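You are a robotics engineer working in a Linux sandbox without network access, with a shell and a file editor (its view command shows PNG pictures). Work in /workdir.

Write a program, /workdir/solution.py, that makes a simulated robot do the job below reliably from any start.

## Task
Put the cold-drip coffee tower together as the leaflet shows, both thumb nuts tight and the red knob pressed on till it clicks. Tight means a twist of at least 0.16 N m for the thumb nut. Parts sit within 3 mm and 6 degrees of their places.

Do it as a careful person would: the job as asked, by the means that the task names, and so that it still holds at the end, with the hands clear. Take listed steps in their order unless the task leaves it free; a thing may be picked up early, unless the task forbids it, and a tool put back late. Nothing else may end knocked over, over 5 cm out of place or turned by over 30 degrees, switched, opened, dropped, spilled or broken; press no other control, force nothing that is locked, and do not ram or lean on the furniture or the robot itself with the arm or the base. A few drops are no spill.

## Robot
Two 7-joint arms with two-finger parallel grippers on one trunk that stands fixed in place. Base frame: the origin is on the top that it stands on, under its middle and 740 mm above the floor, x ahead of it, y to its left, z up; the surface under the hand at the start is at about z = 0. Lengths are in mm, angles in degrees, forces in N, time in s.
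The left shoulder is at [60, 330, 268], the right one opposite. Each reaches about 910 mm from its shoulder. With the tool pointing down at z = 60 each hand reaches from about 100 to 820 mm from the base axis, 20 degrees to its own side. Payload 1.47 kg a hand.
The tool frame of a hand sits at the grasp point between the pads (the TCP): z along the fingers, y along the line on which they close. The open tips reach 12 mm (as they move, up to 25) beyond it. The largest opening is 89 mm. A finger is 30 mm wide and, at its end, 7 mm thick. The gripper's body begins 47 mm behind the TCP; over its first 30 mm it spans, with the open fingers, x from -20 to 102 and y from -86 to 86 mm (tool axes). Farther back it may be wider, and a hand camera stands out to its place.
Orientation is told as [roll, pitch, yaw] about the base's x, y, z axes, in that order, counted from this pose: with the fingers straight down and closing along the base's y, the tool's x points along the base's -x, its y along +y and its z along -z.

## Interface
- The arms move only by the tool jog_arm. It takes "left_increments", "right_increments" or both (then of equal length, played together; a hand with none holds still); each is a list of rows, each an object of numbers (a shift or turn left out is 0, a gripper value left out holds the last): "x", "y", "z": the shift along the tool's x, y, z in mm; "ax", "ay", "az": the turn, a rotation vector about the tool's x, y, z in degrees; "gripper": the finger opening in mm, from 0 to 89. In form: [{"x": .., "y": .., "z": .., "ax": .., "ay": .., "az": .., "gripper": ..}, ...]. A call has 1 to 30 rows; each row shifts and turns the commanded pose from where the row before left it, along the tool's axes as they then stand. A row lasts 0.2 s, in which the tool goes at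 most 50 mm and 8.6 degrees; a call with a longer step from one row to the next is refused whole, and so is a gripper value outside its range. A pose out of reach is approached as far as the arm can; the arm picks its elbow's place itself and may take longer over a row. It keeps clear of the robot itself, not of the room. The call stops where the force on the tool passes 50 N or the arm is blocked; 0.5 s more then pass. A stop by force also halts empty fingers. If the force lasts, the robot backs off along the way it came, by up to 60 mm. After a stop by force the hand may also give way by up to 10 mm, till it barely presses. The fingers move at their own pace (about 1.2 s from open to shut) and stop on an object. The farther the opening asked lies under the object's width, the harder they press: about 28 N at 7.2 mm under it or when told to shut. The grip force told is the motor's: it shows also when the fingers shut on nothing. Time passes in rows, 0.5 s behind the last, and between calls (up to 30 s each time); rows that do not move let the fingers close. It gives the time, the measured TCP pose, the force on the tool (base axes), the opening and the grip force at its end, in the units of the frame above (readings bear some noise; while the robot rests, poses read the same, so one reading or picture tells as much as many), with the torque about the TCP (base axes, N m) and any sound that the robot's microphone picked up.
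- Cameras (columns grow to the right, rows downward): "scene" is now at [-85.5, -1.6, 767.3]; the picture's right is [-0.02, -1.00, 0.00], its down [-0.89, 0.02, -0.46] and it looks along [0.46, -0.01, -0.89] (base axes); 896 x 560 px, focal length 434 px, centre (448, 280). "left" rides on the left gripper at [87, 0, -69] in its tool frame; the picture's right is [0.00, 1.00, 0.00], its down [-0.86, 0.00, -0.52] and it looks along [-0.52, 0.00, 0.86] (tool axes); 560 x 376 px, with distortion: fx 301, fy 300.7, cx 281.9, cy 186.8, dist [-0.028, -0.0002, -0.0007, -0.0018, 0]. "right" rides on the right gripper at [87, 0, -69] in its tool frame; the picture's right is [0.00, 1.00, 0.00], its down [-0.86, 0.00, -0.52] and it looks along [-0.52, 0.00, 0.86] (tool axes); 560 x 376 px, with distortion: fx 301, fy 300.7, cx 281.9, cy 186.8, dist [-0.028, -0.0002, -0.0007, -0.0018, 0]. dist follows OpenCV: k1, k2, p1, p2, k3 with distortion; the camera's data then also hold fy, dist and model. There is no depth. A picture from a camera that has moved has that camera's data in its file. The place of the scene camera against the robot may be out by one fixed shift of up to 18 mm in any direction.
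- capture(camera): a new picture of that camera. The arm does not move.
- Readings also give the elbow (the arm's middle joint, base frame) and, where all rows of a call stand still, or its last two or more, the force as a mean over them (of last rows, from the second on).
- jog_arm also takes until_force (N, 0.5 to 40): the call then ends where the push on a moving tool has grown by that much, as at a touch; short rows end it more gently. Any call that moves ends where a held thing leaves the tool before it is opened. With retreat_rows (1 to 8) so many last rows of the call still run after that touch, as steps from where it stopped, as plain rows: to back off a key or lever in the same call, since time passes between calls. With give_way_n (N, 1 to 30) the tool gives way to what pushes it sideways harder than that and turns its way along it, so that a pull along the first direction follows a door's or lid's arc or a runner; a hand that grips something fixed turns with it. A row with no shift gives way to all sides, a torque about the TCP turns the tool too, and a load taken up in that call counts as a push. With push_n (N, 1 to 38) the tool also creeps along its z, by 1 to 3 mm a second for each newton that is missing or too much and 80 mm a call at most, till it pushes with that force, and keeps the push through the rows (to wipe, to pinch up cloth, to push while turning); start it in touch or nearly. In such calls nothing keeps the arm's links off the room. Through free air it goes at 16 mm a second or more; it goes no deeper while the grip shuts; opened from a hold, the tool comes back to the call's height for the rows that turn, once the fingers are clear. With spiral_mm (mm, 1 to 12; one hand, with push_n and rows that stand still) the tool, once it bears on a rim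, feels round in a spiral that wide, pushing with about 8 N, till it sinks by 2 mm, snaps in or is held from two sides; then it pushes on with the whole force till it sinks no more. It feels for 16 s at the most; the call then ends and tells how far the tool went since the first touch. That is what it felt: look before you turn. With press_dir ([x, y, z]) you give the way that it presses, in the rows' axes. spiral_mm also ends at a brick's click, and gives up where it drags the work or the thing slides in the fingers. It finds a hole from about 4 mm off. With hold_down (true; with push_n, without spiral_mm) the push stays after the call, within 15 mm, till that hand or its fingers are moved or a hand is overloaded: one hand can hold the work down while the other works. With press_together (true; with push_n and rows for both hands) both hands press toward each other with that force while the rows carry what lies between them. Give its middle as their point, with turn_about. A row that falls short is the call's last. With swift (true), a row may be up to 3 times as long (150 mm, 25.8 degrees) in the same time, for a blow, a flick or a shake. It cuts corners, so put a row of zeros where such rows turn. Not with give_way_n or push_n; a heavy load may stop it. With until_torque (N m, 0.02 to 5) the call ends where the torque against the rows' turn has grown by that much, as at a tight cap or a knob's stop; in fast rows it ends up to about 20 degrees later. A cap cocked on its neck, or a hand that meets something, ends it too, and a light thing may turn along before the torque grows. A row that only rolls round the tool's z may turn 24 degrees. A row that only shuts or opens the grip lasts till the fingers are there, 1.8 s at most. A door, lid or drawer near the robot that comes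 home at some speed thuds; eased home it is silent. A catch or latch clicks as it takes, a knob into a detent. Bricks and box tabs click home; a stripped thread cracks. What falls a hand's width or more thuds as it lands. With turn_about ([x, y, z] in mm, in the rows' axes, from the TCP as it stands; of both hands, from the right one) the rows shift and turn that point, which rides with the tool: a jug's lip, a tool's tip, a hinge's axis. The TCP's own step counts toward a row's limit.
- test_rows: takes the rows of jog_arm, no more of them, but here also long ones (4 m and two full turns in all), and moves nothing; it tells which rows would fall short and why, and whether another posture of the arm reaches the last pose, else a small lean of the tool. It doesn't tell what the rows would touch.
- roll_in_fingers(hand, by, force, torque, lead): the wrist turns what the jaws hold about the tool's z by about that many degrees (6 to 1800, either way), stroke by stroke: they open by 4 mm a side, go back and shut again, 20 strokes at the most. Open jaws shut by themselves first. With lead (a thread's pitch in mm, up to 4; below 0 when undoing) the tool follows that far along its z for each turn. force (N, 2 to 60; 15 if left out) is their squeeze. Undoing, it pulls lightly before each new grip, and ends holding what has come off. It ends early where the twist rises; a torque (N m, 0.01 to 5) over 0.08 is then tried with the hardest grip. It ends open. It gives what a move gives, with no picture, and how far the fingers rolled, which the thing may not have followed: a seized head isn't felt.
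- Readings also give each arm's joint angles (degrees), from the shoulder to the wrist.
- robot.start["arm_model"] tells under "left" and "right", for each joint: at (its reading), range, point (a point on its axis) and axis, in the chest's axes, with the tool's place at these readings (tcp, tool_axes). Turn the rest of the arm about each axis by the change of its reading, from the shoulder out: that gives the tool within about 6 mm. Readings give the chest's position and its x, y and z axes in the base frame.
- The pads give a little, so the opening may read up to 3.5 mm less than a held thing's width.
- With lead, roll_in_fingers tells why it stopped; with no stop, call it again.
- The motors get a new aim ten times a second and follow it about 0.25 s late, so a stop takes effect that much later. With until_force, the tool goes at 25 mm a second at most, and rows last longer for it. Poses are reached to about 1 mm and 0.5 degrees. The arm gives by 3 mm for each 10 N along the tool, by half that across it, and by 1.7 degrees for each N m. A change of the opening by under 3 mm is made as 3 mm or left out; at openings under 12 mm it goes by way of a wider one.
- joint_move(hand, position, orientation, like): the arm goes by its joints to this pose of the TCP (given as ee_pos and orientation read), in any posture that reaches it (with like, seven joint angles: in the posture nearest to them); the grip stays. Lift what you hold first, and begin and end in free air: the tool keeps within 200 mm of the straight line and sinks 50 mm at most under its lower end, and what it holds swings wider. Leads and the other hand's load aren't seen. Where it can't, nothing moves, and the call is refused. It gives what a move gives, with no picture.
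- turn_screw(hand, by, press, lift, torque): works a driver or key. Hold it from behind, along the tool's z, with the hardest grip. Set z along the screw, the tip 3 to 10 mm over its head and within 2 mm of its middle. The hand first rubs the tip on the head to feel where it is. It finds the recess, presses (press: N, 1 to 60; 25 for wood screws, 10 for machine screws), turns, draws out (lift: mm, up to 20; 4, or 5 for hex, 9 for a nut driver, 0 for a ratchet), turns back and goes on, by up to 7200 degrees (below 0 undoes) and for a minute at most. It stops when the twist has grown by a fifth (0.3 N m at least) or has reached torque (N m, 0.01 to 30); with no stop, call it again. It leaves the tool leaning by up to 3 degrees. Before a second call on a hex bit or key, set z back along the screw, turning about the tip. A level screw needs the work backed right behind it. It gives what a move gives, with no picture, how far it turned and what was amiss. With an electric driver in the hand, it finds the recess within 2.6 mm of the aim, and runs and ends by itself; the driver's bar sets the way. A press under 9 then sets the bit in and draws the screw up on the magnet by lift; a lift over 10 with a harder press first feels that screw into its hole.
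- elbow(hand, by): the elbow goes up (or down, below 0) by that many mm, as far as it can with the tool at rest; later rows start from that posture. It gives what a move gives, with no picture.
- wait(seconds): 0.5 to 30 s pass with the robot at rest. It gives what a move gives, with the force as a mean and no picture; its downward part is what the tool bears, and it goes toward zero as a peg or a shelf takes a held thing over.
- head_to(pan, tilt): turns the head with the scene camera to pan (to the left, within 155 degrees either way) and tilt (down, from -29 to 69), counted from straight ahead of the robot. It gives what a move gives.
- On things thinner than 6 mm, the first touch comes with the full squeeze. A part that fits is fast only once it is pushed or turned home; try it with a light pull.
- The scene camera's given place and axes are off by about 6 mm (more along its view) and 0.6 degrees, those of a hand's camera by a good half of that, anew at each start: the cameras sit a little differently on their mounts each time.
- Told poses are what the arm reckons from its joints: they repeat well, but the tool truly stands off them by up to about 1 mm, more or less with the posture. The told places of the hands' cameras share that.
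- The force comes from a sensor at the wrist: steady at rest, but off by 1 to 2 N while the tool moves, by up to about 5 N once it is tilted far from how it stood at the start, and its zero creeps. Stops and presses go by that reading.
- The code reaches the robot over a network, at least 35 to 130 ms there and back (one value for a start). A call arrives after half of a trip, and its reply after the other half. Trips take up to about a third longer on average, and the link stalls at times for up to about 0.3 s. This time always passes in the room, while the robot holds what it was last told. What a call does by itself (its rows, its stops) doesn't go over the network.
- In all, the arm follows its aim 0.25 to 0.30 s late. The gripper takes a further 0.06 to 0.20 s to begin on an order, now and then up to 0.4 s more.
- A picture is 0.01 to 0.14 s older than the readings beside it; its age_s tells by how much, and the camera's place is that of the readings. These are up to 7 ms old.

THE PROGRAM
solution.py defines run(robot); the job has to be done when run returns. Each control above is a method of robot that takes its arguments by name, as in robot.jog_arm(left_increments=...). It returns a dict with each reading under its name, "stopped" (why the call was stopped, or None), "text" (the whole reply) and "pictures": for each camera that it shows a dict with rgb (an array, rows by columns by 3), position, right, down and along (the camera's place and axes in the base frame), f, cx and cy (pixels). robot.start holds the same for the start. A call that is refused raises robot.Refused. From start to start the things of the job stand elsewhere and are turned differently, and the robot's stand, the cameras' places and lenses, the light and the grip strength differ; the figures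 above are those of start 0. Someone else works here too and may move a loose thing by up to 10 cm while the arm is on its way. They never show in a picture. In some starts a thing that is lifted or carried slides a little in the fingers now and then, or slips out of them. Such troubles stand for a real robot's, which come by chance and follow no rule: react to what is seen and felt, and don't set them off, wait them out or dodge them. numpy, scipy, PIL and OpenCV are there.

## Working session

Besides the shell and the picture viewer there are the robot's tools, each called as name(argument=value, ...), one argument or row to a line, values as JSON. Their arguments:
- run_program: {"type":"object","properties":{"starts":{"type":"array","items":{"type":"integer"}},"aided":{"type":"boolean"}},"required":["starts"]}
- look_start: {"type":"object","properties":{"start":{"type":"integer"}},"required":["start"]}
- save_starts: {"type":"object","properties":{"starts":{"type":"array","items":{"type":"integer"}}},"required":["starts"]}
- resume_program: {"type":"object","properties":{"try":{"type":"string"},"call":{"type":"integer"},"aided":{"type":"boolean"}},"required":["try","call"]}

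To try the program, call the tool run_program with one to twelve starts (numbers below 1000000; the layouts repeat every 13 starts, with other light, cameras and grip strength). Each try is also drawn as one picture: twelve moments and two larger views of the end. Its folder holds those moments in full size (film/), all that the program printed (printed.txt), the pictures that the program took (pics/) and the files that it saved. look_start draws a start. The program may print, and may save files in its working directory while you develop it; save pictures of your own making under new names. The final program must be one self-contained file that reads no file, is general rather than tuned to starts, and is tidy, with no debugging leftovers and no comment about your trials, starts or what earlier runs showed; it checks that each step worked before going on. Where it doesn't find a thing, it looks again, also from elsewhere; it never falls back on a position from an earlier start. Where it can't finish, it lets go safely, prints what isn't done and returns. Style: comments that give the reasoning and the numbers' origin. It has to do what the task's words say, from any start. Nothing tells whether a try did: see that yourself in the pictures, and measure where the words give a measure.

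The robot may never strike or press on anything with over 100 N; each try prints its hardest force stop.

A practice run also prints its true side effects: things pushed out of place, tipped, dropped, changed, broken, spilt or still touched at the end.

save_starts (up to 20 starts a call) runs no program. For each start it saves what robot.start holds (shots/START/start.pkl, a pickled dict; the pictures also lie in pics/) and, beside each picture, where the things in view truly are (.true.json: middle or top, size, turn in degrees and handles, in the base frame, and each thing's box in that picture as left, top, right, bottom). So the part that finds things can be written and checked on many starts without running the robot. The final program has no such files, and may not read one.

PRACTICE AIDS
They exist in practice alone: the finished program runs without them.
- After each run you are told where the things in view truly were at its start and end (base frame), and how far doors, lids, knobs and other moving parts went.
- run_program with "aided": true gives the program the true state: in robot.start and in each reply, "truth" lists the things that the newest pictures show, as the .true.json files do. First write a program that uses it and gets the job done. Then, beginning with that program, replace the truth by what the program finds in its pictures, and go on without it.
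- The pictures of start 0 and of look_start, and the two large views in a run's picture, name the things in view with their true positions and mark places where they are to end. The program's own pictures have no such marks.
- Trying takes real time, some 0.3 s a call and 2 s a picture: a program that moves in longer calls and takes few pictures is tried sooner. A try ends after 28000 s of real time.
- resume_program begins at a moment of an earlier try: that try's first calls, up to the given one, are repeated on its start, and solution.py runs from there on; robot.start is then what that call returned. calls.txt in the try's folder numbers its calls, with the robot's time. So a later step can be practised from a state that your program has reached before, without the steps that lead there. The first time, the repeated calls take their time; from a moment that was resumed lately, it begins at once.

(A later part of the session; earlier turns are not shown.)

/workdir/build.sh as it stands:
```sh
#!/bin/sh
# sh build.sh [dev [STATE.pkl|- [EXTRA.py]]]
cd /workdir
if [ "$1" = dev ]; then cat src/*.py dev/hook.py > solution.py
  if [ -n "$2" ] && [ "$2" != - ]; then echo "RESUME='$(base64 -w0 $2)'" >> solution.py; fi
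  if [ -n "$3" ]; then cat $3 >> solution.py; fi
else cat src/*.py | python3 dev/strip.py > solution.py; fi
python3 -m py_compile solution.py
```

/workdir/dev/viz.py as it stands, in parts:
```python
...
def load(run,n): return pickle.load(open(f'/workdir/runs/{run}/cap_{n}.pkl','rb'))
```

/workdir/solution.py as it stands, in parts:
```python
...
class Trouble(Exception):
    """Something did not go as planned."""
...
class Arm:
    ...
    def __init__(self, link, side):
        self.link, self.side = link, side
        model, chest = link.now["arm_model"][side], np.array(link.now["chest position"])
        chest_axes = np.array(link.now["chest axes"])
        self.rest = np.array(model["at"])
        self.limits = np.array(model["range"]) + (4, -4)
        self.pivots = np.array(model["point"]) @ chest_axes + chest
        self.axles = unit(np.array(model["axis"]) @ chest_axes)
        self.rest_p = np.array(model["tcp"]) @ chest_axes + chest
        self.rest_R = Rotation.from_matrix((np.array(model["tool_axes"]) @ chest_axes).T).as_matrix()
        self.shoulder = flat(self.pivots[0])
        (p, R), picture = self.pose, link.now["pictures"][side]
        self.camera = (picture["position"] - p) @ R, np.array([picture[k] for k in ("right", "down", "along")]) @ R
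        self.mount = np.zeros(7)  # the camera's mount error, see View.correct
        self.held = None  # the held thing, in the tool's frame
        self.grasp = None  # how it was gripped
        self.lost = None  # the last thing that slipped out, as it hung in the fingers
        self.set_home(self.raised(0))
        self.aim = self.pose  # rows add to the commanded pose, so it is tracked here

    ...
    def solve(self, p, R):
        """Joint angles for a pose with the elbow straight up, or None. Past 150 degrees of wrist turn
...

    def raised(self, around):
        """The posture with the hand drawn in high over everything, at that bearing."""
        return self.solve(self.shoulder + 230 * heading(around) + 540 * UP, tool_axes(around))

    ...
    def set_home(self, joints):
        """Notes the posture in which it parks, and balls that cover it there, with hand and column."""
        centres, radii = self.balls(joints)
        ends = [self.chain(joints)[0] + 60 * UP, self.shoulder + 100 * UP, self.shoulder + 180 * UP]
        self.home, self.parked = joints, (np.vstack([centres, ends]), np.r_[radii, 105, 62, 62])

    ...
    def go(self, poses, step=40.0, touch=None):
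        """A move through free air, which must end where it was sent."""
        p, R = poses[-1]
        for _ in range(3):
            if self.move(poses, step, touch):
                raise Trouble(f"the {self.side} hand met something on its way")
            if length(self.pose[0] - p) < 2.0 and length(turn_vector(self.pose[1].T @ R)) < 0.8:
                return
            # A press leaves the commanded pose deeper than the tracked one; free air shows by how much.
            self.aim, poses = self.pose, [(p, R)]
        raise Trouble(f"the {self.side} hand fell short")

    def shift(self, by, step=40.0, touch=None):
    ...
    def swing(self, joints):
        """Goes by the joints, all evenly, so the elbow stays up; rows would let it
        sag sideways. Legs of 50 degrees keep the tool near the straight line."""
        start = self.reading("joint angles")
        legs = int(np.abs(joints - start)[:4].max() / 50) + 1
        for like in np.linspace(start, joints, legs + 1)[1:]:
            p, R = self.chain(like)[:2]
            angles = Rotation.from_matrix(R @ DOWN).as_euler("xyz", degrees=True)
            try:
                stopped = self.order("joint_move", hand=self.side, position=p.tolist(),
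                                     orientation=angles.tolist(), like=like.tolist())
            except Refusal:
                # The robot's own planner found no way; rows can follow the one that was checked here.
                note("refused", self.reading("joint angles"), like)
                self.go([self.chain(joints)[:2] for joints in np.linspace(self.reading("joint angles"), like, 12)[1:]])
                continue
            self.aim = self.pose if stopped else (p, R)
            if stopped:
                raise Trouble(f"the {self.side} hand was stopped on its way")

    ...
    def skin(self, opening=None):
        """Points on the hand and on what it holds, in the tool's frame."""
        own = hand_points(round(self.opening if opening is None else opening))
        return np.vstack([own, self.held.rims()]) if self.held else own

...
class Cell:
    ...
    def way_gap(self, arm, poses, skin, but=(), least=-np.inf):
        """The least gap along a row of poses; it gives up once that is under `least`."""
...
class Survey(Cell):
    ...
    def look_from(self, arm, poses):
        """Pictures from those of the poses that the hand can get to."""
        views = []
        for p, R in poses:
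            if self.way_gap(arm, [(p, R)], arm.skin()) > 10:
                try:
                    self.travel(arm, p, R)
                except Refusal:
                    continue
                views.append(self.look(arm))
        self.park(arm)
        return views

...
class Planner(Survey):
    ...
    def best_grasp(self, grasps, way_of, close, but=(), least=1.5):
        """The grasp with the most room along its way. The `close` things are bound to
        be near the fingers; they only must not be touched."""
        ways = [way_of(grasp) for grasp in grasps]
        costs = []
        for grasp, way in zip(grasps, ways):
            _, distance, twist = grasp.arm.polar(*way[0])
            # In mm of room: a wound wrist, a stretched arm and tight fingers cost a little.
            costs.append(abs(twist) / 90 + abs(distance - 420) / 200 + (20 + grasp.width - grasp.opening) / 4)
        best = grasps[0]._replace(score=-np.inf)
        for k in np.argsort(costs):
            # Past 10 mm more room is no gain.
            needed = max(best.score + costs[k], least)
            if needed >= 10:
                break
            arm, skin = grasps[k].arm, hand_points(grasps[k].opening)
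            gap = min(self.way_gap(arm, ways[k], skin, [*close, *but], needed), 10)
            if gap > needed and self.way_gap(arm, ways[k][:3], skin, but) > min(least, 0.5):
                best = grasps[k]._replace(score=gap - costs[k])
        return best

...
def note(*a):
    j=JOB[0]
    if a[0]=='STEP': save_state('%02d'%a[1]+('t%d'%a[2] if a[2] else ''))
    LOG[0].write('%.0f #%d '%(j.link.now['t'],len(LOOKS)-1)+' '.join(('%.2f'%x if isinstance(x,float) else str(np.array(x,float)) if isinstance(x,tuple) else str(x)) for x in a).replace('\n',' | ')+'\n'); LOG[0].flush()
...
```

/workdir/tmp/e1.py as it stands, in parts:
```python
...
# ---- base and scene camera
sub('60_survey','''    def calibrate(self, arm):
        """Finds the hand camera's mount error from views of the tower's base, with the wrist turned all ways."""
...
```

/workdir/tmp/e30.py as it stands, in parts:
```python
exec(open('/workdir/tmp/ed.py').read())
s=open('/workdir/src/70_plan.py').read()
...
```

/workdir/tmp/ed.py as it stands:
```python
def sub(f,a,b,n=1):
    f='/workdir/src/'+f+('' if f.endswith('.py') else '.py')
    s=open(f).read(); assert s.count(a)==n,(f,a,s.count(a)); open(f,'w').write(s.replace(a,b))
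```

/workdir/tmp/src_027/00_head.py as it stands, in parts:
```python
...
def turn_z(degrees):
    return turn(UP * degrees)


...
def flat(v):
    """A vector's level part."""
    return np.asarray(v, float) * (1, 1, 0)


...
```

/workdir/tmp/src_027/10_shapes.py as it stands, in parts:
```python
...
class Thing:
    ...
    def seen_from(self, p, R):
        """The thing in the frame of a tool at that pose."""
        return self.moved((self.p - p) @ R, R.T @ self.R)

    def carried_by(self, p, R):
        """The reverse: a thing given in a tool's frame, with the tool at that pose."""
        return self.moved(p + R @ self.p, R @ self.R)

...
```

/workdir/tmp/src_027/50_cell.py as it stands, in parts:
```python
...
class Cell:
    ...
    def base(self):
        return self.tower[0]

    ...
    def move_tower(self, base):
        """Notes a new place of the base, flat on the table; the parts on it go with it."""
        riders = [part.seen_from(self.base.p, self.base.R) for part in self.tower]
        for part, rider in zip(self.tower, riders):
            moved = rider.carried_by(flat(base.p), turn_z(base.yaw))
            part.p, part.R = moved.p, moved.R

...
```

```bash
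cd /workdir; cat > tmp/e31.py <<'E'
exec(open('/workdir/tmp/ed.py').read())
sub('40_arm','''        self.set_home(self.raised(0))
''','''        self.balked = []  # poses that it has fallen short of
        self.set_home(self.raised(0))
''')
sub('40_arm','''        raise Trouble(f"the {self.side} hand fell short")
''','''        self.balked.append((p, R))
        raise Trouble(f"the {self.side} hand fell short")
''')
sub('40_arm','''    def raised(self, around):
''','''    def may_balk(self, pose):
        """Whether a pose bends shoulder, elbow and wrist within 15 degrees of one that it has fallen short of."""
        pairs = [(self.solve(*pose), self.solve(*failed)) for failed in self.balked]
        return any(a is not None and b is not None and np.abs(a - b)[1::2].max() < 15 for a, b in pairs)

    def raised(self, around):
''')
sub('70_plan','''            # In mm of room: a wound wrist, a stretched arm and tight fingers cost a little.
            costs.append(abs(twist) / 90 + abs(distance - 420) / 200 + (20 + grasp.width - grasp.opening) / 4)
''','''            # In mm of room: a wound wrist, a stretched arm and tight fingers cost a little, a doubtful posture much.
            costs.append(abs(twist) / 90 + abs(distance - 420) / 200 + (20 + grasp.width - grasp.opening) / 4
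                         + 12 * grasp.arm.may_balk(way[-1]))
''')
sub('60_survey','if self.way_gap(arm, [(p, R)], arm.skin()) > 10:','if self.way_gap(arm, [(p, R)], arm.skin()) > 10 and not arm.may_balk((p, R)):')
sub('40_arm','''            except Refusal:
                # The robot's own''','''            except Refusal:
                note(sys.exc_info()[1])
                # The robot's own''')
E
python3 tmp/e31.py; sh build.sh; awk 'length>125' solution.py; sh build.sh dev runs/028_start276/state_08t1_call542.pkl; sed -n '/STEP 8 1/,$p' runs/028_start276/log.txt | head -40 | cut -c1-150
```

```text
820 #79 STEP 8 1
889 #84   pose 0.00 -0.38177776 [415.08  11.1   96.07] 88.38 False
889 #84   pose 0.00 -0.38052288 [415.23   9.7  120.69] 14.36 False
889 #84   pose 0.00 -0.36475492 [416.59  10.46 118.41] 88.60 False
889 #84   pose 0.00 -0.52651584 [415.08  11.1   96.07] 91.62 False
889 #84   pose 0.00 -0.48820263 [415.23   9.7  120.69] 165.64 False
889 #84   pose 0.00 -0.48221406 [416.59  10.46 118.41] 91.40 False
889 #84   pose 0.17 -0.7470615 [ 157.7  -247.2     9.19] 0.00 True
889 #84   pose 0.17 -0.8582867 [416.08  10.55   8.9 ] 0.00 True
889 #84   pose -0.12 -0.8381874 [416.12  10.76   8.9 ] 180.00 True
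889 #84   pose -0.15 -0.488268 [416.59  10.46 118.41] 90.00 False
889 #84   pose 0.00 -0.43968955 [416.59  10.46 118.41] 90.00 False
889 #84   pose 0.00 -0.47629088 [416.59  10.46 118.41] 90.00 False
889 #84   pose 0.00 -0.5096242 [416.59  10.46 118.41] 90.00 False
889 #84   pose 0.00 -0.3992484 [416.59  10.46 118.41] 90.00 False
889 #84   pose 0.00 -0.38911766 [416.59  10.46 118.41] 90.00 False
889 #84   pose 0.15 -0.50061274 [416.59  10.46 118.41] 90.00 False
889 #84   pose 0.15 -0.4898693 [416.59  10.46 118.41] 90.00 False
889 #84   pose 0.00 -0.53000003 [416.59  10.46 118.41] 90.00 False
889 #84   pose 0.00 -0.55638075 [416.59  10.46 118.41] 90.00 False
889 #84   pose 0.00 -0.5050899 [416.59  10.46 118.41] 90.00 False
889 #84   pose 0.00 -0.51471406 [416.59  10.46 118.41] 90.00 False
889 #84   pose 0.00 -0.49859476 [416.59  10.46 118.41] 90.00 False
889 #84   pose -0.15 -0.49763075 [416.59  10.46 118.41] 90.00 False
889 #84   pose -0.15 -0.488268 [416.59  10.46 118.41] 90.00 False
889 #84   pose 0.18 -0.750737 [ 153.4  -245.52   10.92] 2.44 True
889 #84   pose 0.17 -0.7820818 [ 161.45 -244.22    7.12] 4.20 True
889 #84   pose 0.18 -0.76616925 [ 154.28 -240.52    9.9 ] 2.47 True
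889 #84   pose 0.17 -0.75980014 [ 155.3  -246.28   14.31] 1.72 False
889 #84   pose 0.18 -0.751351 [ 152.23 -244.74    9.84] 3.07 True
889 #84   pose 0.19 -0.72487366 [ 155.57 -250.59   11.62] 2.27 True
889 #84   pose 0.19 -0.7530325 [ 157.42 -243.97    3.62] 2.12 False
889 #84 located nut [ 292.88 -112.27   20.  ] 5 -0.03207135 [ 157.7  -247.2     9.19] 0.00
1044 #99   pose 0.74 0.6817211 [  28.81 -100.08   10.11] 14.25 True
1044 #99   pose 0.69 0.7181046 [ 29.28 -99.61  11.11] 10.92 True
1044 #99   pose 0.51 0.707342 [  28.09 -100.1    10.99] 136.98 True
1044 #99   pose 0.51 0.6894989 [  27.47 -101.75    9.53] 161.96 True
1044 #99   pose 0.46 0.73577344 [  28.64 -100.59   11.36] 169.34 True
1044 #99   pose 0.95 0.74272335 [  29.31 -100.13   11.16] 46.50 True
1044 #99   pose 0.80 0.68773425 [ 28.73 -99.82  10.33] 0.03 True
```

resume_program(
  try="028_start276",
  call=542,
  aided=true,
)

```text
start 276: the program ran to its end; ended at 2913 s after 1021 calls; force stops 0; side effects: none; picture: runs/029_start276/film.png
truly, at the start (base frame, mm): tower base middle [500.0, 71.0, 109.0], turned 55.0 degrees; glass carafe middle [317.0, 186.0, 31.0], turned -153.0 degrees; drip funnel middle [625.0, -135.0, 9.0], turned 82.0 degrees; walnut shelf middle [265.0, -24.0, 5.0], turned -3.0 degrees; grounds cylinder middle [151.0, 60.0, 29.0], turned -113.0 degrees; stemmed filter middle [278.0, -247.0, 36.0], turned 18.0 degrees; spreader dish middle [257.0, 96.0, 8.0], turned 149.0 degrees; beech shelf middle [492.0, -144.0, 5.0], turned -161.0 degrees; water tank middle [777.0, 20.0, 39.0], turned 75.0 degrees; drip valve middle [714.0, 137.0, 60.0], turned -5.0 degrees; tank lid middle [715.0, -79.0, 8.0], turned 116.0 degrees; thumb nut middle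 [631.0, 6.0, 9.0], turned -94.0 degrees; thumb nut middle [294.0, -113.0, 9.0], turned -120.0 degrees; valve knob middle [618.0, -78.0, 8.0], turned 83.0 degrees; leaflet middle [431.0, 357.0, 133.0], turned -3.0 degrees; draining holder middle [675.0, 140.0, 16.0], turned -5.0 degrees
truly, at the end (base frame, mm): tower base middle [500.0, 72.0, 109.0], turned 54.0 degrees; glass carafe middle [500.0, 73.0, 47.0], turned -105.0 degrees; drip funnel middle [501.0, 73.0, 80.0], turned 51.0 degrees; walnut shelf middle [499.0, 72.0, 123.0], turned 54.0 degrees; grounds cylinder middle [500.0, 72.0, 127.0], turned -153.0 degrees; spreader dish middle [500.0, 72.0, 158.0], turned 118.0 degrees; beech shelf middle [500.0, 73.0, 201.0], turned -126.0 degrees; water tank middle [501.0, 73.0, 225.0], turned 68.0 degrees; drip valve middle [501.0, 73.0, 232.0], turned -9.0 degrees; tank lid middle [502.0, 74.0, 265.0], turned 136.0 degrees; thumb nut middle [466.0, 25.0, 215.0], turned -120.0 degrees; thumb nut middle [534.0, 119.0, 215.0], turned 7.0 degrees; valve knob middle [618.0, -78.0, 8.0], turned 83.0 degrees
At the nut: the right hand fell short.
At the nut: the nut doesn't go over its pin.
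At the nut: the fingers didn't close on the nut.
At the lid: the lid doesn't seem to sit right.
At the lid: the lid doesn't seem to sit right.
At the lid: the lid is nowhere to be seen.
At the lid: no hand can get at the lid.
At the lid: the lid is nowhere to be seen.
At the lid: the lid is nowhere to be seen.
done 11
```

```bash
cd /workdir; grep -vE "  pose|refined|stroke|pull|leaflet" runs/029_start276/log.txt | cut -c1-260 | awk 'NR<12 || /TROUBLE|plan|located|check|base/ || $1>1900' | head -120
```

```text
1088 #-1 STEP 8 0
1134 #2 located nut [  87.12 -148.02   20.  ] 3 1.0626664 [  71.98 -141.45   10.03] 90.34
1134 #2 plan nut right [-30.     0.    24.    45.91  44.  ] 8.47 False
1159 #5 held 0.51 [-9.04  1.05 28.89] 57.91 22.10
1162 #5 rest [310.   0.   0.] [57.91  0.   24.   40.   44.  ] 9.72 57.91
1167 #5 joint_move was refused: it found no way there; nothing moved
1167 #5 refused [ 65.1   2.5   9.5 151.3  22.7  13.2  17.7] [ 81.91  22.37   0.01 176.56  36.37 -72.66  13.11]
1173 #5 TROUBLE the right hand fell short []
1173 #5 STEP 8 1
1198 #5 rest [310.   0.   0.] [57.91  0.   24.   80.   44.  ] 9.57 57.91
1198 #5 joint_move was refused: it found no way there; nothing moved
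1230 #7 base 0.82
1248 #13 plan nut right [ 0.  0. 24. 50. 44.] 9.92 True
1355 #23 TROUBLE the nut doesn't go over its pin []
1394 #25 base 0.82
1411 #31 plan nut left [  0.   0.  24. 310.  44.] 9.94 True
1439 #33 TROUBLE the fingers didn't close on the nut []
1466 #34 base 0.84
1534 #46 located nut [309.55  -0.67  20.  ] 5 1.3399922 [303.16   7.82  12.04] 88.86
1534 #46 plan nut left [ -30.      0.     24.   -138.29   44.  ] 9.00 False
1638 #56 located nut [310.93  -1.3   20.  ] 5 1.0932906 [310.76   0.26   8.76] 0.06
1638 #56 plan nut right [ 0.  0. 24. 50. 44.] 9.94 True
1697 #62 check 0.65 [ 56.93   0.13 211.59] 0.33
1807 #64 plan tank left [ 15.   0.  56. 340.  76.] 8.16 True
1864 #70 check 0.57 [ -0.17  -1.35 186.36] 1.15
1864 #70 plan valve left [  0.   0.   8. 340.  28.] 8.64 True
1908 #75   line 3 [-0.11  0.36 -0.05] 0.00
1914 #75 down True -0.35 [499.1  72.1 290.4] [0.8 0.2 0.1]
1920 #76 tower 0.77 [499.16  72.36   0.  ] 53.84
1920 #76 check 0.64 [ -0.44   0.31 177.07] 2.85
1920 #76 STEP 11 0
1920 #76 plan lid right [ 0.  0. 56. 20. 76.] 8.59 True
1936 #78 hover 0.92 [715.38 -79.29  -0.23] -0.00
1946 #79 held 0.67 [-0.56 -0.1  28.92] -0.23 55.60
1948 #79 place [ 0.  0. 56. 40. 68.] 7.10
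1954 #80 in hand [0.85 0.73 0.07 0.74] [ 0.11  0.   -0.09] [0.   0.09 0.  ]
1954 #80 tower 0.99 [500.17  72.3   -0.  ] 53.99
1959 #81 in hand [0.85 0.72 0.12 0.74] [ 0.03  0.01 -0.05] [ 0.01  0.05 -0.  ]
1959 #81 tower 0.96 [500.34  72.2    0.  ] 54.02
1959 #81 onto 0.78 [-2.46 -1.31  0.03]
1962 #81   line 0 [ 0.37 -0.11 -0.24] 0.00
1968 #81 down True -0.76 [498.6  71.  285.8] [-0.4 -0.1  0.4]
1974 #82 tower 0.93 [499.81  71.35  -0.  ] 54.02
1974 #82 check 0.85 [ -1.59   0.61 251.65] 8.01
1974 #82 TROUBLE the lid doesn't seem to sit right []
1974 #82 STEP 11 1
1992 #83 base 0.77
2026 #87 located lid [498.18  70.41 263.81] 4 0.81354904 [499.11  71.56 265.66] 11.36
2060 #93 plan lid right [ 0.  0. 56. 40. 76.] 9.10 True
2080 #96 held 0.77 [-0.65 -0.05 29.37] -1.98 55.60
2084 #96 place [ 0.  0. 56. 40. 68.] 7.11
2086 #97 in hand [0.87 0.75 0.07 0.71] [ 0.04 -0.01 -0.  ] [ 0.   -0.02 -0.  ]
2086 #97 tower 0.93 [500.99  72.48  -0.  ] 54.10
2091 #98 in hand [0.87 0.75 0.07 0.71] [ 0.01 -0.   -0.01] [ 0.   -0.01 -0.  ]
2091 #98 tower 0.80 [501.69  73.01  -0.  ] 54.16
2091 #98 onto 0.28 [-0.68  0.51  0.  ]
2094 #98   line 0 [ 0.06 -0.13 -0.07] 0.00
2100 #98 down True 0.87 [503.1  74.3 287.7] [ 0.1 -0.5  0.7]
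2106 #99 tower 0.47 [501.41  73.88  -0.  ] 54.84
2106 #99 check 0.21 [ -1.35  -0.91 203.71] 22.40
2106 #99 TROUBLE the lid doesn't seem to sit right []
2106 #99 STEP 11 2
2124 #100 base 0.12
2165 #106 base anew 0.35 [500.96  71.98   0.04] 53.54
2206 #110 located lid [500.06  72.32 245.02] 4 0.43780148 [501.44  73.52 266.03] 2.21
2284 #120 located lid [501.41  73.88 259.62] 4 0.4853934 [501.58  73.62 265.67] 2.31
2404 #132 TROUBLE the lid is nowhere to be seen []
2404 #132 STEP 11 3
2404 #133 base 0.12
2443 #139 base anew 0.35 [500.75  72.15   0.05] 53.67
2468 #145 found lid 0.18 [825.   82.5   0. ] 0.00
2510 #150 found lid 0.21 [782.5 520.    0. ] 0.00
2510 #150 TROUBLE no hand can get at the lid []
2510 #150 STEP 11 4
2510 #151 base 0.13
2581 #157 base anew 0.32 [500.74  72.05   0.03] 53.51
2710 #175 TROUBLE the lid is nowhere to be seen []
2710 #175 STEP 11 5
2710 #176 base 0.13
2751 #182 base anew 0.34 [500.6   72.12   0.03] 53.72
2777 #188 found lid 0.18 [825.   82.5   0. ] 0.00
2819 #193 found lid 0.20 [780.  517.5   0. ] 0.00
2913 #205 TROUBLE the lid is nowhere to be seen []
2913 #205 END cpu 375.59
```

```bash
cd /workdir; cat dev/show.py | head -40; python3 - <<'E'
import pickle,numpy as np
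for i in (76,81,82,87,96,98,99,100):
    d=pickle.load(open('/workdir/runs/029_start276/look_%03d.pkl'%i,'rb'))
    print(i,d['camera'],[(t['name'][-5:],t['centre'],{k:v for k,v in t.items() if k in('tilt','size')}) for t in d['truth'] if t['name'] in('tank lid','drip valve','tower base','water tank')])
E
RAW=1 S=1 N=3 python3 dev/show.py 029_start276:81 029_start276:82 029_start276:98 029_start276:99 029_start276:104 029_start276:108
```

```text
"""show.py RUN:i[:x0,y0,x1,y1] ... -> tmp/a.png (overlay of held/tower)"""
import sys; exec(open('/workdir/dev/v.py').read())
ims=[]; S=int(os.environ.get('S',2)); per=int(os.environ.get('N',3))
for a in sys.argv[1:]:
    run,i,*b=a.split(':'); run=glob.glob(f'/workdir/runs/{run}*')[0].split('/')[-1] if not os.path.isdir('/workdir/runs/'+run) else run
    o=look(run,int(i)); box=[int(x) for x in b[0].split(',')] if b else None
    ts=([o.held] if o.held else [])+([] if os.environ.get('H') else o.tower+[t for t in o.loose if t.kind!='leaflet'])
    im=overlay(o.view,[] if os.environ.get('RAW') else ts,S,box).copy(); cv2.putText(im,f'{run[-6:]}:{i}',(3,14),0,.5,(0,255,255),1); ims.append(im)
h=max(i.shape[0] for i in ims); w=max(i.shape[1] for i in ims)
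ims=[cv2.copyMakeBorder(i,0,h-i.shape[0],0,w-i.shape[1],0) for i in ims]; per=min(per,len(ims))
ims+=[np.zeros_like(ims[0])]*(-len(ims)%per)
cv2.imwrite('/workdir/tmp/a.png',np.vstack([np.hstack(ims[k:k+per]) for k in range(0,len(ims),per)]))
76 left [(' base', [500.0, 72.0, 109.0], {'size': [170.0, 110.0, 217.0], 'tilt': 0}), (' tank', [499.0, 72.0, 225.0], {'size': [56.0, 56.0, 78.0], 'tilt': 0}), ('valve', [499.0, 72.0, 232.0], {'size': [24.0, 24.0, 108.0], 'tilt': 0}), ('k lid', [715.0, -79.0, 8.0], {'size': [56.0, 56.0, 15.0], 'tilt': 0})]
81 right [(' base', [500.0, 72.0, 109.0], {'size': [170.0, 110.0, 217.0], 'tilt': 0}), (' tank', [499.0, 72.0, 225.0], {'size': [56.0, 56.0, 78.0], 'tilt': 0}), ('valve', [499.0, 72.0, 232.0], {'size': [24.0, 24.0, 108.0], 'tilt': 0}), ('k lid', [500.0, 72.0, 305.0], {'size': [56.0, 56.0, 15.0], 'tilt': 0})]
82 right [(' base', [500.0, 72.0, 109.0], {'size': [170.0, 110.0, 217.0], 'tilt': 0}), (' tank', [499.0, 72.0, 225.0], {'size': [56.0, 56.0, 78.0], 'tilt': 0}), ('valve', [499.0, 72.0, 232.0], {'size': [24.0, 24.0, 108.0], 'tilt': 0}), ('k lid', [499.0, 71.0, 265.0], {'size': [56.0, 56.0, 15.0], 'tilt': 0})]
87 right [(' base', [500.0, 72.0, 109.0], {'size': [170.0, 110.0, 217.0], 'tilt': 0}), (' tank', [499.0, 72.0, 225.0], {'size': [56.0, 56.0, 78.0], 'tilt': 0}), ('valve', [499.0, 72.0, 232.0], {'size': [24.0, 24.0, 108.0], 'tilt': 0}), ('k lid', [499.0, 71.0, 265.0], {'size': [56.0, 56.0, 15.0], 'tilt': 0})]
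96 right [(' base', [500.0, 72.0, 109.0], {'size': [170.0, 110.0, 217.0], 'tilt': 0}), (' tank', [499.0, 73.0, 225.0], {'size': [56.0, 56.0, 78.0], 'tilt': 0}), ('valve', [499.0, 72.0, 232.0], {'size': [24.0, 24.0, 108.0], 'tilt': 0}), ('k lid', [499.0, 72.0, 265.0], {'size': [56.0, 56.0, 15.0], 'tilt': 0})]
98 right [(' base', [500.0, 72.0, 109.0], {'size': [170.0, 110.0, 217.0], 'tilt': 0}), (' tank', [499.0, 73.0, 225.0], {'size': [56.0, 56.0, 78.0], 'tilt': 0}), ('valve', [499.0, 72.0, 232.0], {'size': [24.0, 24.0, 108.0], 'tilt': 0}), ('k lid', [499.0, 71.0, 304.0], {'size': [56.0, 56.0, 15.0], 'tilt': 1})]
99 right [(' base', [500.0, 72.0, 109.0], {'size': [170.0, 110.0, 217.0], 'tilt': 0}), (' tank', [501.0, 73.0, 225.0], {'size': [56.0, 56.0, 78.0], 'tilt': 0}), ('valve', [501.0, 73.0, 232.0], {'size': [24.0, 24.0, 108.0], 'tilt': 0}), ('k lid', [502.0, 74.0, 265.0], {'size': [56.0, 56.0, 15.0], 'tilt': 0})]
100 scene [(' base', [500.0, 72.0, 109.0], {'size': [170.0, 110.0, 217.0], 'tilt': 0}), (' tank', [501.0, 73.0, 225.0], {'size': [56.0, 56.0, 78.0], 'tilt': 0}), ('valve', [501.0, 73.0, 232.0], {'size': [24.0, 24.0, 108.0], 'tilt': 0}), ('k lid', [502.0, 74.0, 265.0], {'size': [56.0, 56.0, 15.0], 'tilt': 0})]
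```

View /workdir/tmp/a.png

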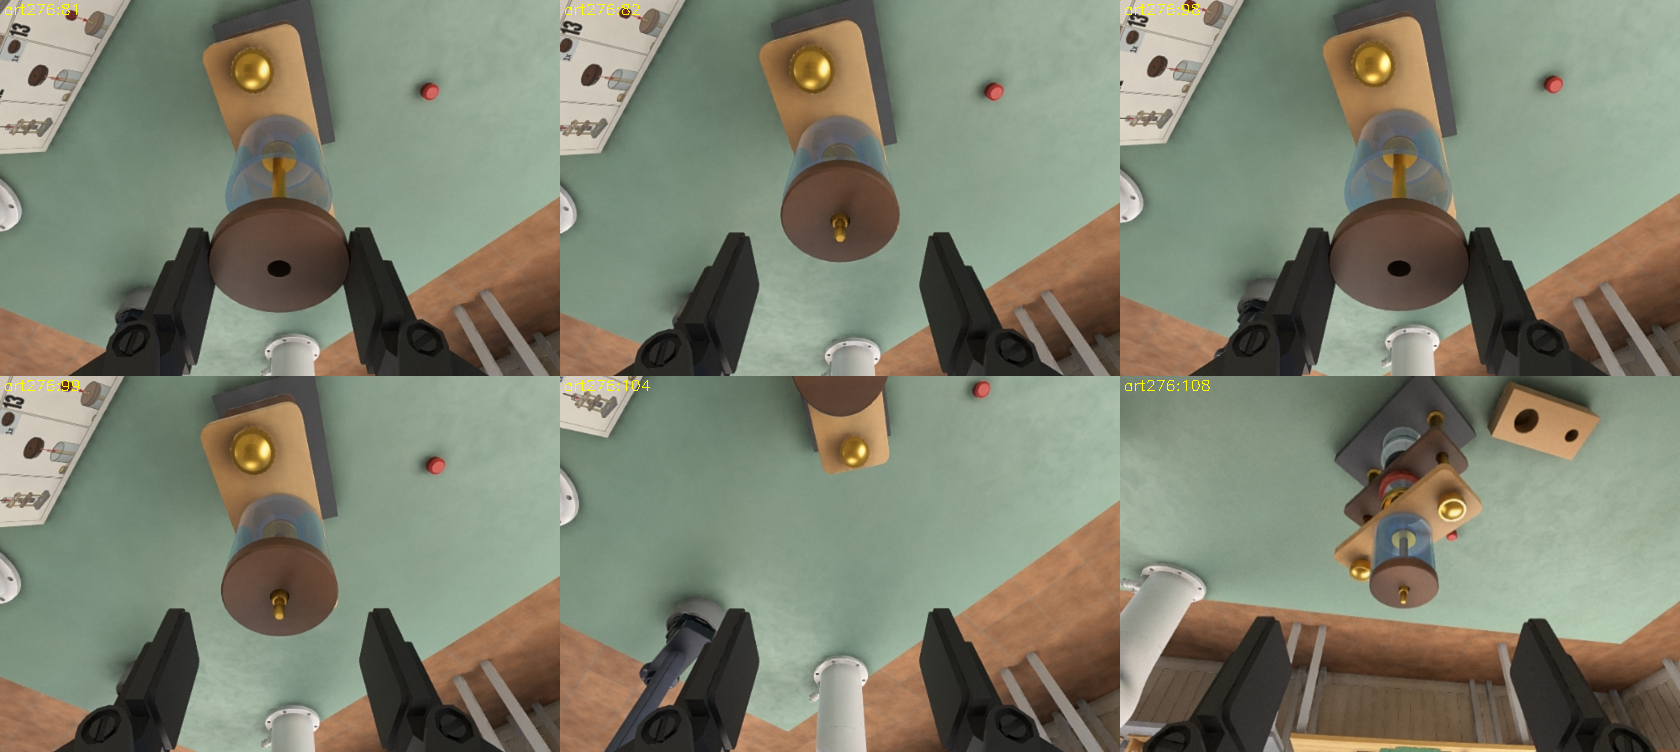

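```bash
cd /workdir; python3 - <<'E'
import pickle,numpy as np,glob
for i in (13,23,62,76,81,82,98,99,100):
    d=pickle.load(open('/workdir/runs/029_start276/look_%03d.pkl'%i,'rb'))
    print(i,['%.1e'%np.abs(R.T@R-np.eye(3)).max() for k,p,R in d['tower'][:2]],[round(p[2],1) for k,p,R in d['tower'][-3:]])
out=[]
for r in sorted(glob.glob('/workdir/runs/02[4-8]*')):
    d=pickle.load(open(sorted(glob.glob(r+'/look_*.pkl'))[-1],'rb'))
    out.append('%s %.0e'%(r[-3:],max(np.abs(R.T@R-np.eye(3)).max() for k,p,R in d['tower'])))
print(out)
E
grep -n "\.R\b *=\|\.R = \|R @ \|@ .*\.R" src/20_view.py | head -20
```

```text
13 ['3.7e-08', '3.7e-08'] [np.float64(150.1), np.float64(196.9), np.float64(206.1)]
23 ['2.4e-06', '2.4e-06'] [np.float64(150.1), np.float64(196.9), np.float64(206.1)]
62 ['1.9e-05', '1.9e-05'] [np.float64(196.9), np.float64(206.1), np.float64(211.5)]
76 ['2.4e-03', '2.4e-03'] [np.float64(205.6), np.float64(186.2), np.float64(178.0)]
81 ['9.8e-03', '9.8e-03'] [np.float64(204.9), np.float64(185.6), np.float64(177.1)]
82 ['1.9e-02', '1.9e-02'] [np.float64(184.7), np.float64(176.2), np.float64(257.5)]
98 ['7.5e-02', '7.5e-02'] [np.float64(198.0), np.float64(179.3), np.float64(171.1)]
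99 ['1.5e-01', '1.5e-01'] [np.float64(172.4), np.float64(164.5), np.float64(257.5)]
100 ['2.7e-01', '2.7e-01'] [np.float64(159.4), np.float64(152.1), np.float64(238.3)]
['225 7e-12', '227 1e-03', '244 1e-03', '245 1e-03', '246 2e-03', '247 7e-04', '248 2e-03', '249 8e-04', '225 2e-03', '250 8e-04', '251 1e-03', '252 9e-04', '253 2e-03', '254 7e-04', '255 1e-03', '256 3e-04', '260 2e-04', '261 4e-03', '262 9e-04', '263 2e-04', '264 1e-03', '265 7e-04', '266 8e-14', '267 2e-04', '268 1e-03', '269 5e-04', '270 3e-04', '271 6e-04', '266 1e-03', '272 2e-03', '273 3e-05', '274 2e-03', '275 6e-04', '276 4e-08', '277 1e-03', '278 8e-04', '279 1e-03', '280 5e-04', '281 1e-03', '282 1e-03', '283 1e-04']
249:            own = slope @ thing.R
269:            thing.p = thing.p + thing.R @ step[6 * k:6 * k + 3]
270:            thing.R = thing.R @ turn(step[6 * k + 3:6 * k + 6])
286:    thing.p, thing.R = best.p, best.R
```

```bash
cd /workdir; cat > tmp/e32.py <<'E'
exec(open('/workdir/tmp/ed.py').read())
sub('50_cell','''        riders = [part.seen_from(self.base.p, self.base.R) for part in self.tower]
        for part, rider in zip(self.tower, riders):
            moved = rider.carried_by(flat(base.p), turn_z(base.yaw))
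''','''        riders = [part.seen_from(self.base.p, self.base.R) for part in self.tower[1:]]
        self.base.p, self.base.R = flat(base.p), turn_z(base.yaw)
        for part, rider in zip(self.tower[1:], riders):
            moved = rider.carried_by(self.base.p, self.base.R)
''')
sub('40_arm','''                note(sys.exc_info()[1])
''','')
E
python3 tmp/e32.py; grep -vE "  pose|stroke|pull|leaflet" runs/029_start276/log.txt | cut -c1-170 | awk '$1>=1198 && $1<1440' | grep -vE "refined [^n]|line"; python3 - <<'E'
import pickle,numpy as np
for i in (6,7,13,15,16,18,23,24,25,33):
    d=pickle.load(open('/workdir/runs/029_start276/look_%03d.pkl'%i,'rb'))
    print(i,d['camera'],[(t['centre'],t['tilt']) for t in d['truth'] if t['name']=='thumb nut' and abs(t['centre'][0]-467)+abs(t['centre'][1]-23)>6])
E
RAW=1 S=1 N=3 python3 dev/show.py 029_start276:5 029_start276:6 029_start276:15 029_start276:16 029_start276:18 029_start276:23
```

```text
1198 #5 rest [310.   0.   0.] [57.91  0.   24.   80.   44.  ] 9.57 57.91
1198 #5 joint_move was refused: it found no way there; nothing moved
1198 #5 refused [  95.6    4.   -28.    73.3  152.   -52.7 -144.9] [ 65.3   -5.78 -14.    77.53  76.    30.55 -72.46]
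1213 #6 in hand [0.51 0.37 0.42 0.31] [-0.08  0.07 -0.  ] [ 0.01  0.   -0.  ]
1220 #6 down True -2.48 [305.8 -19.2  26. ] [-0.3 -0.8  0.3]
1221 #6 put down [310.37   0.     2.95] 0.15
1230 #7 base 0.82
1248 #13 refined nut 0.51 [303.55   1.92   0.03] -100.10
1248 #13 plan nut right [ 0.  0. 24. 50. 44.] 9.92 True
1260 #15 hover 0.41 [306.57   3.45   0.02] -100.10
1270 #16 held 0.45 [-4.15  0.11 29.73] 0.10 25.20
1273 #16 place [ 0.  0. 24. 45. 36.] 6.82
1281 #17 in hand [0.69 0.52 0.16 0.55] [0.16 0.03 0.01] [-0.01 -0.    0.  ]
1281 #17 tower 0.79 [500.7   70.49   0.02] 55.13
1286 #18 in hand [0.69 0.51 0.16 0.54] [-0.01  0.    0.01] [-0. -0.  0.]
1286 #18 tower 0.84 [500.68  70.5    0.03] 55.10
1290 #18 down True 5.60 [536.5 121.1 246.8] [-0.4 -0.1  0.4]
1292 #19 in hand [0.68 0.54 0.2  0.52] [0.01 0.02 0.01] [-0. -0.  0.]
1292 #19 tower 0.83 [500.74  70.99   0.  ] 55.11
1297 #19 down True 5.62 [535.6 120.7 246.8] [-0.6 -0.4  0.3]
1299 #20 in hand [0.68 0.51 0.18 0.51] [-0.01  0.    0.01] [-0.   -0.01  0.  ]
1299 #20 tower 0.83 [500.82  70.84   0.03] 55.15
1304 #20 down True 5.53 [536.8 122.1 246.7] [-0.6  0.1  0.2]
1306 #21 in hand [0.66 0.48 0.17 0.48] [ 0.   -0.    0.01] [-0.   -0.01  0.  ]
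1306 #21 tower 0.84 [500.56  70.52   0.03] 55.23
1314 #21 down True 5.74 [536.1 120.9 246.9] [-0.2  0.   0.3]
1319 #21 eased 4.89 [536.8 121.  246.1] [0.  0.  9.2]
1321 #22 in hand [0.64 0.47 0.3  0.45] [0.29 0.04 0.03] [-0.01  0.    0.  ]
1321 #22 tower 0.84 [500.34  70.97   0.02] 55.08
1332 #22 down True 5.21 [534.9 120.5 246.3] [-0.2  0.5  0.9]
1336 #22 eased 5.05 [534.9 120.6 246.2] [0.1 0.8 9.2]
1339 #23 in hand [0.64 0.44 0.21 0.45] [ 0.06 -0.01  0.02] [-0.  0.  0.]
1339 #23 tower 0.83 [500.84  71.06   0.02] 55.08
1348 #23 down True 4.43 [538.5 123.4 245.5] [0.  0.1 0.4]
1353 #23 eased 4.18 [538.7 123.7 245.3] [0.3 0.6 8.8]
1355 #23 TROUBLE the nut doesn't go over its pin []
1355 #23 STEP 8 2
1372 #23 rest [310.   0.   0.] [ 0.12  0.   24.   50.   44.  ] 9.96 0.12
1378 #24 in hand [0.64 0.54 0.17 0.47] [0.17 0.03 0.02] [-0. -0. -0.]
1385 #24 down True -0.42 [312.7   3.3  29.2] [ 0.  -0.3  0.3]
1387 #24 put down [309.72  -0.5   -0.41] 0.19
1394 #25 base 0.82
1411 #31 refined nut 0.51 [310.28  -1.25   0.01] -130.20
1411 #31 plan nut left [  0.   0.  24. 310.  44.] 9.94 True
1427 #33 hover 0.39 [309.55  -0.67   0.  ] -130.20
1439 #33 TROUBLE the fingers didn't close on the nut []
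1439 #33 STEP 8 3
6 right [([297.0, -62.0, 66.0], 77)]
7 scene [([306.0, 2.0, 12.0], 90)]
13 right [([306.0, 2.0, 12.0], 90)]
15 scene [([306.0, 2.0, 12.0], 90)]
16 right [([306.0, 2.0, 12.0], 90)]
18 right [([536.0, 120.0, 239.0], 90)]
23 right [([533.0, 119.0, 231.0], 86)]
24 right [([312.0, 2.0, 96.0], 85)]
25 scene [([312.0, -1.0, 12.0], 90)]
33 scene [([312.0, -1.0, 12.0], 90)]
```

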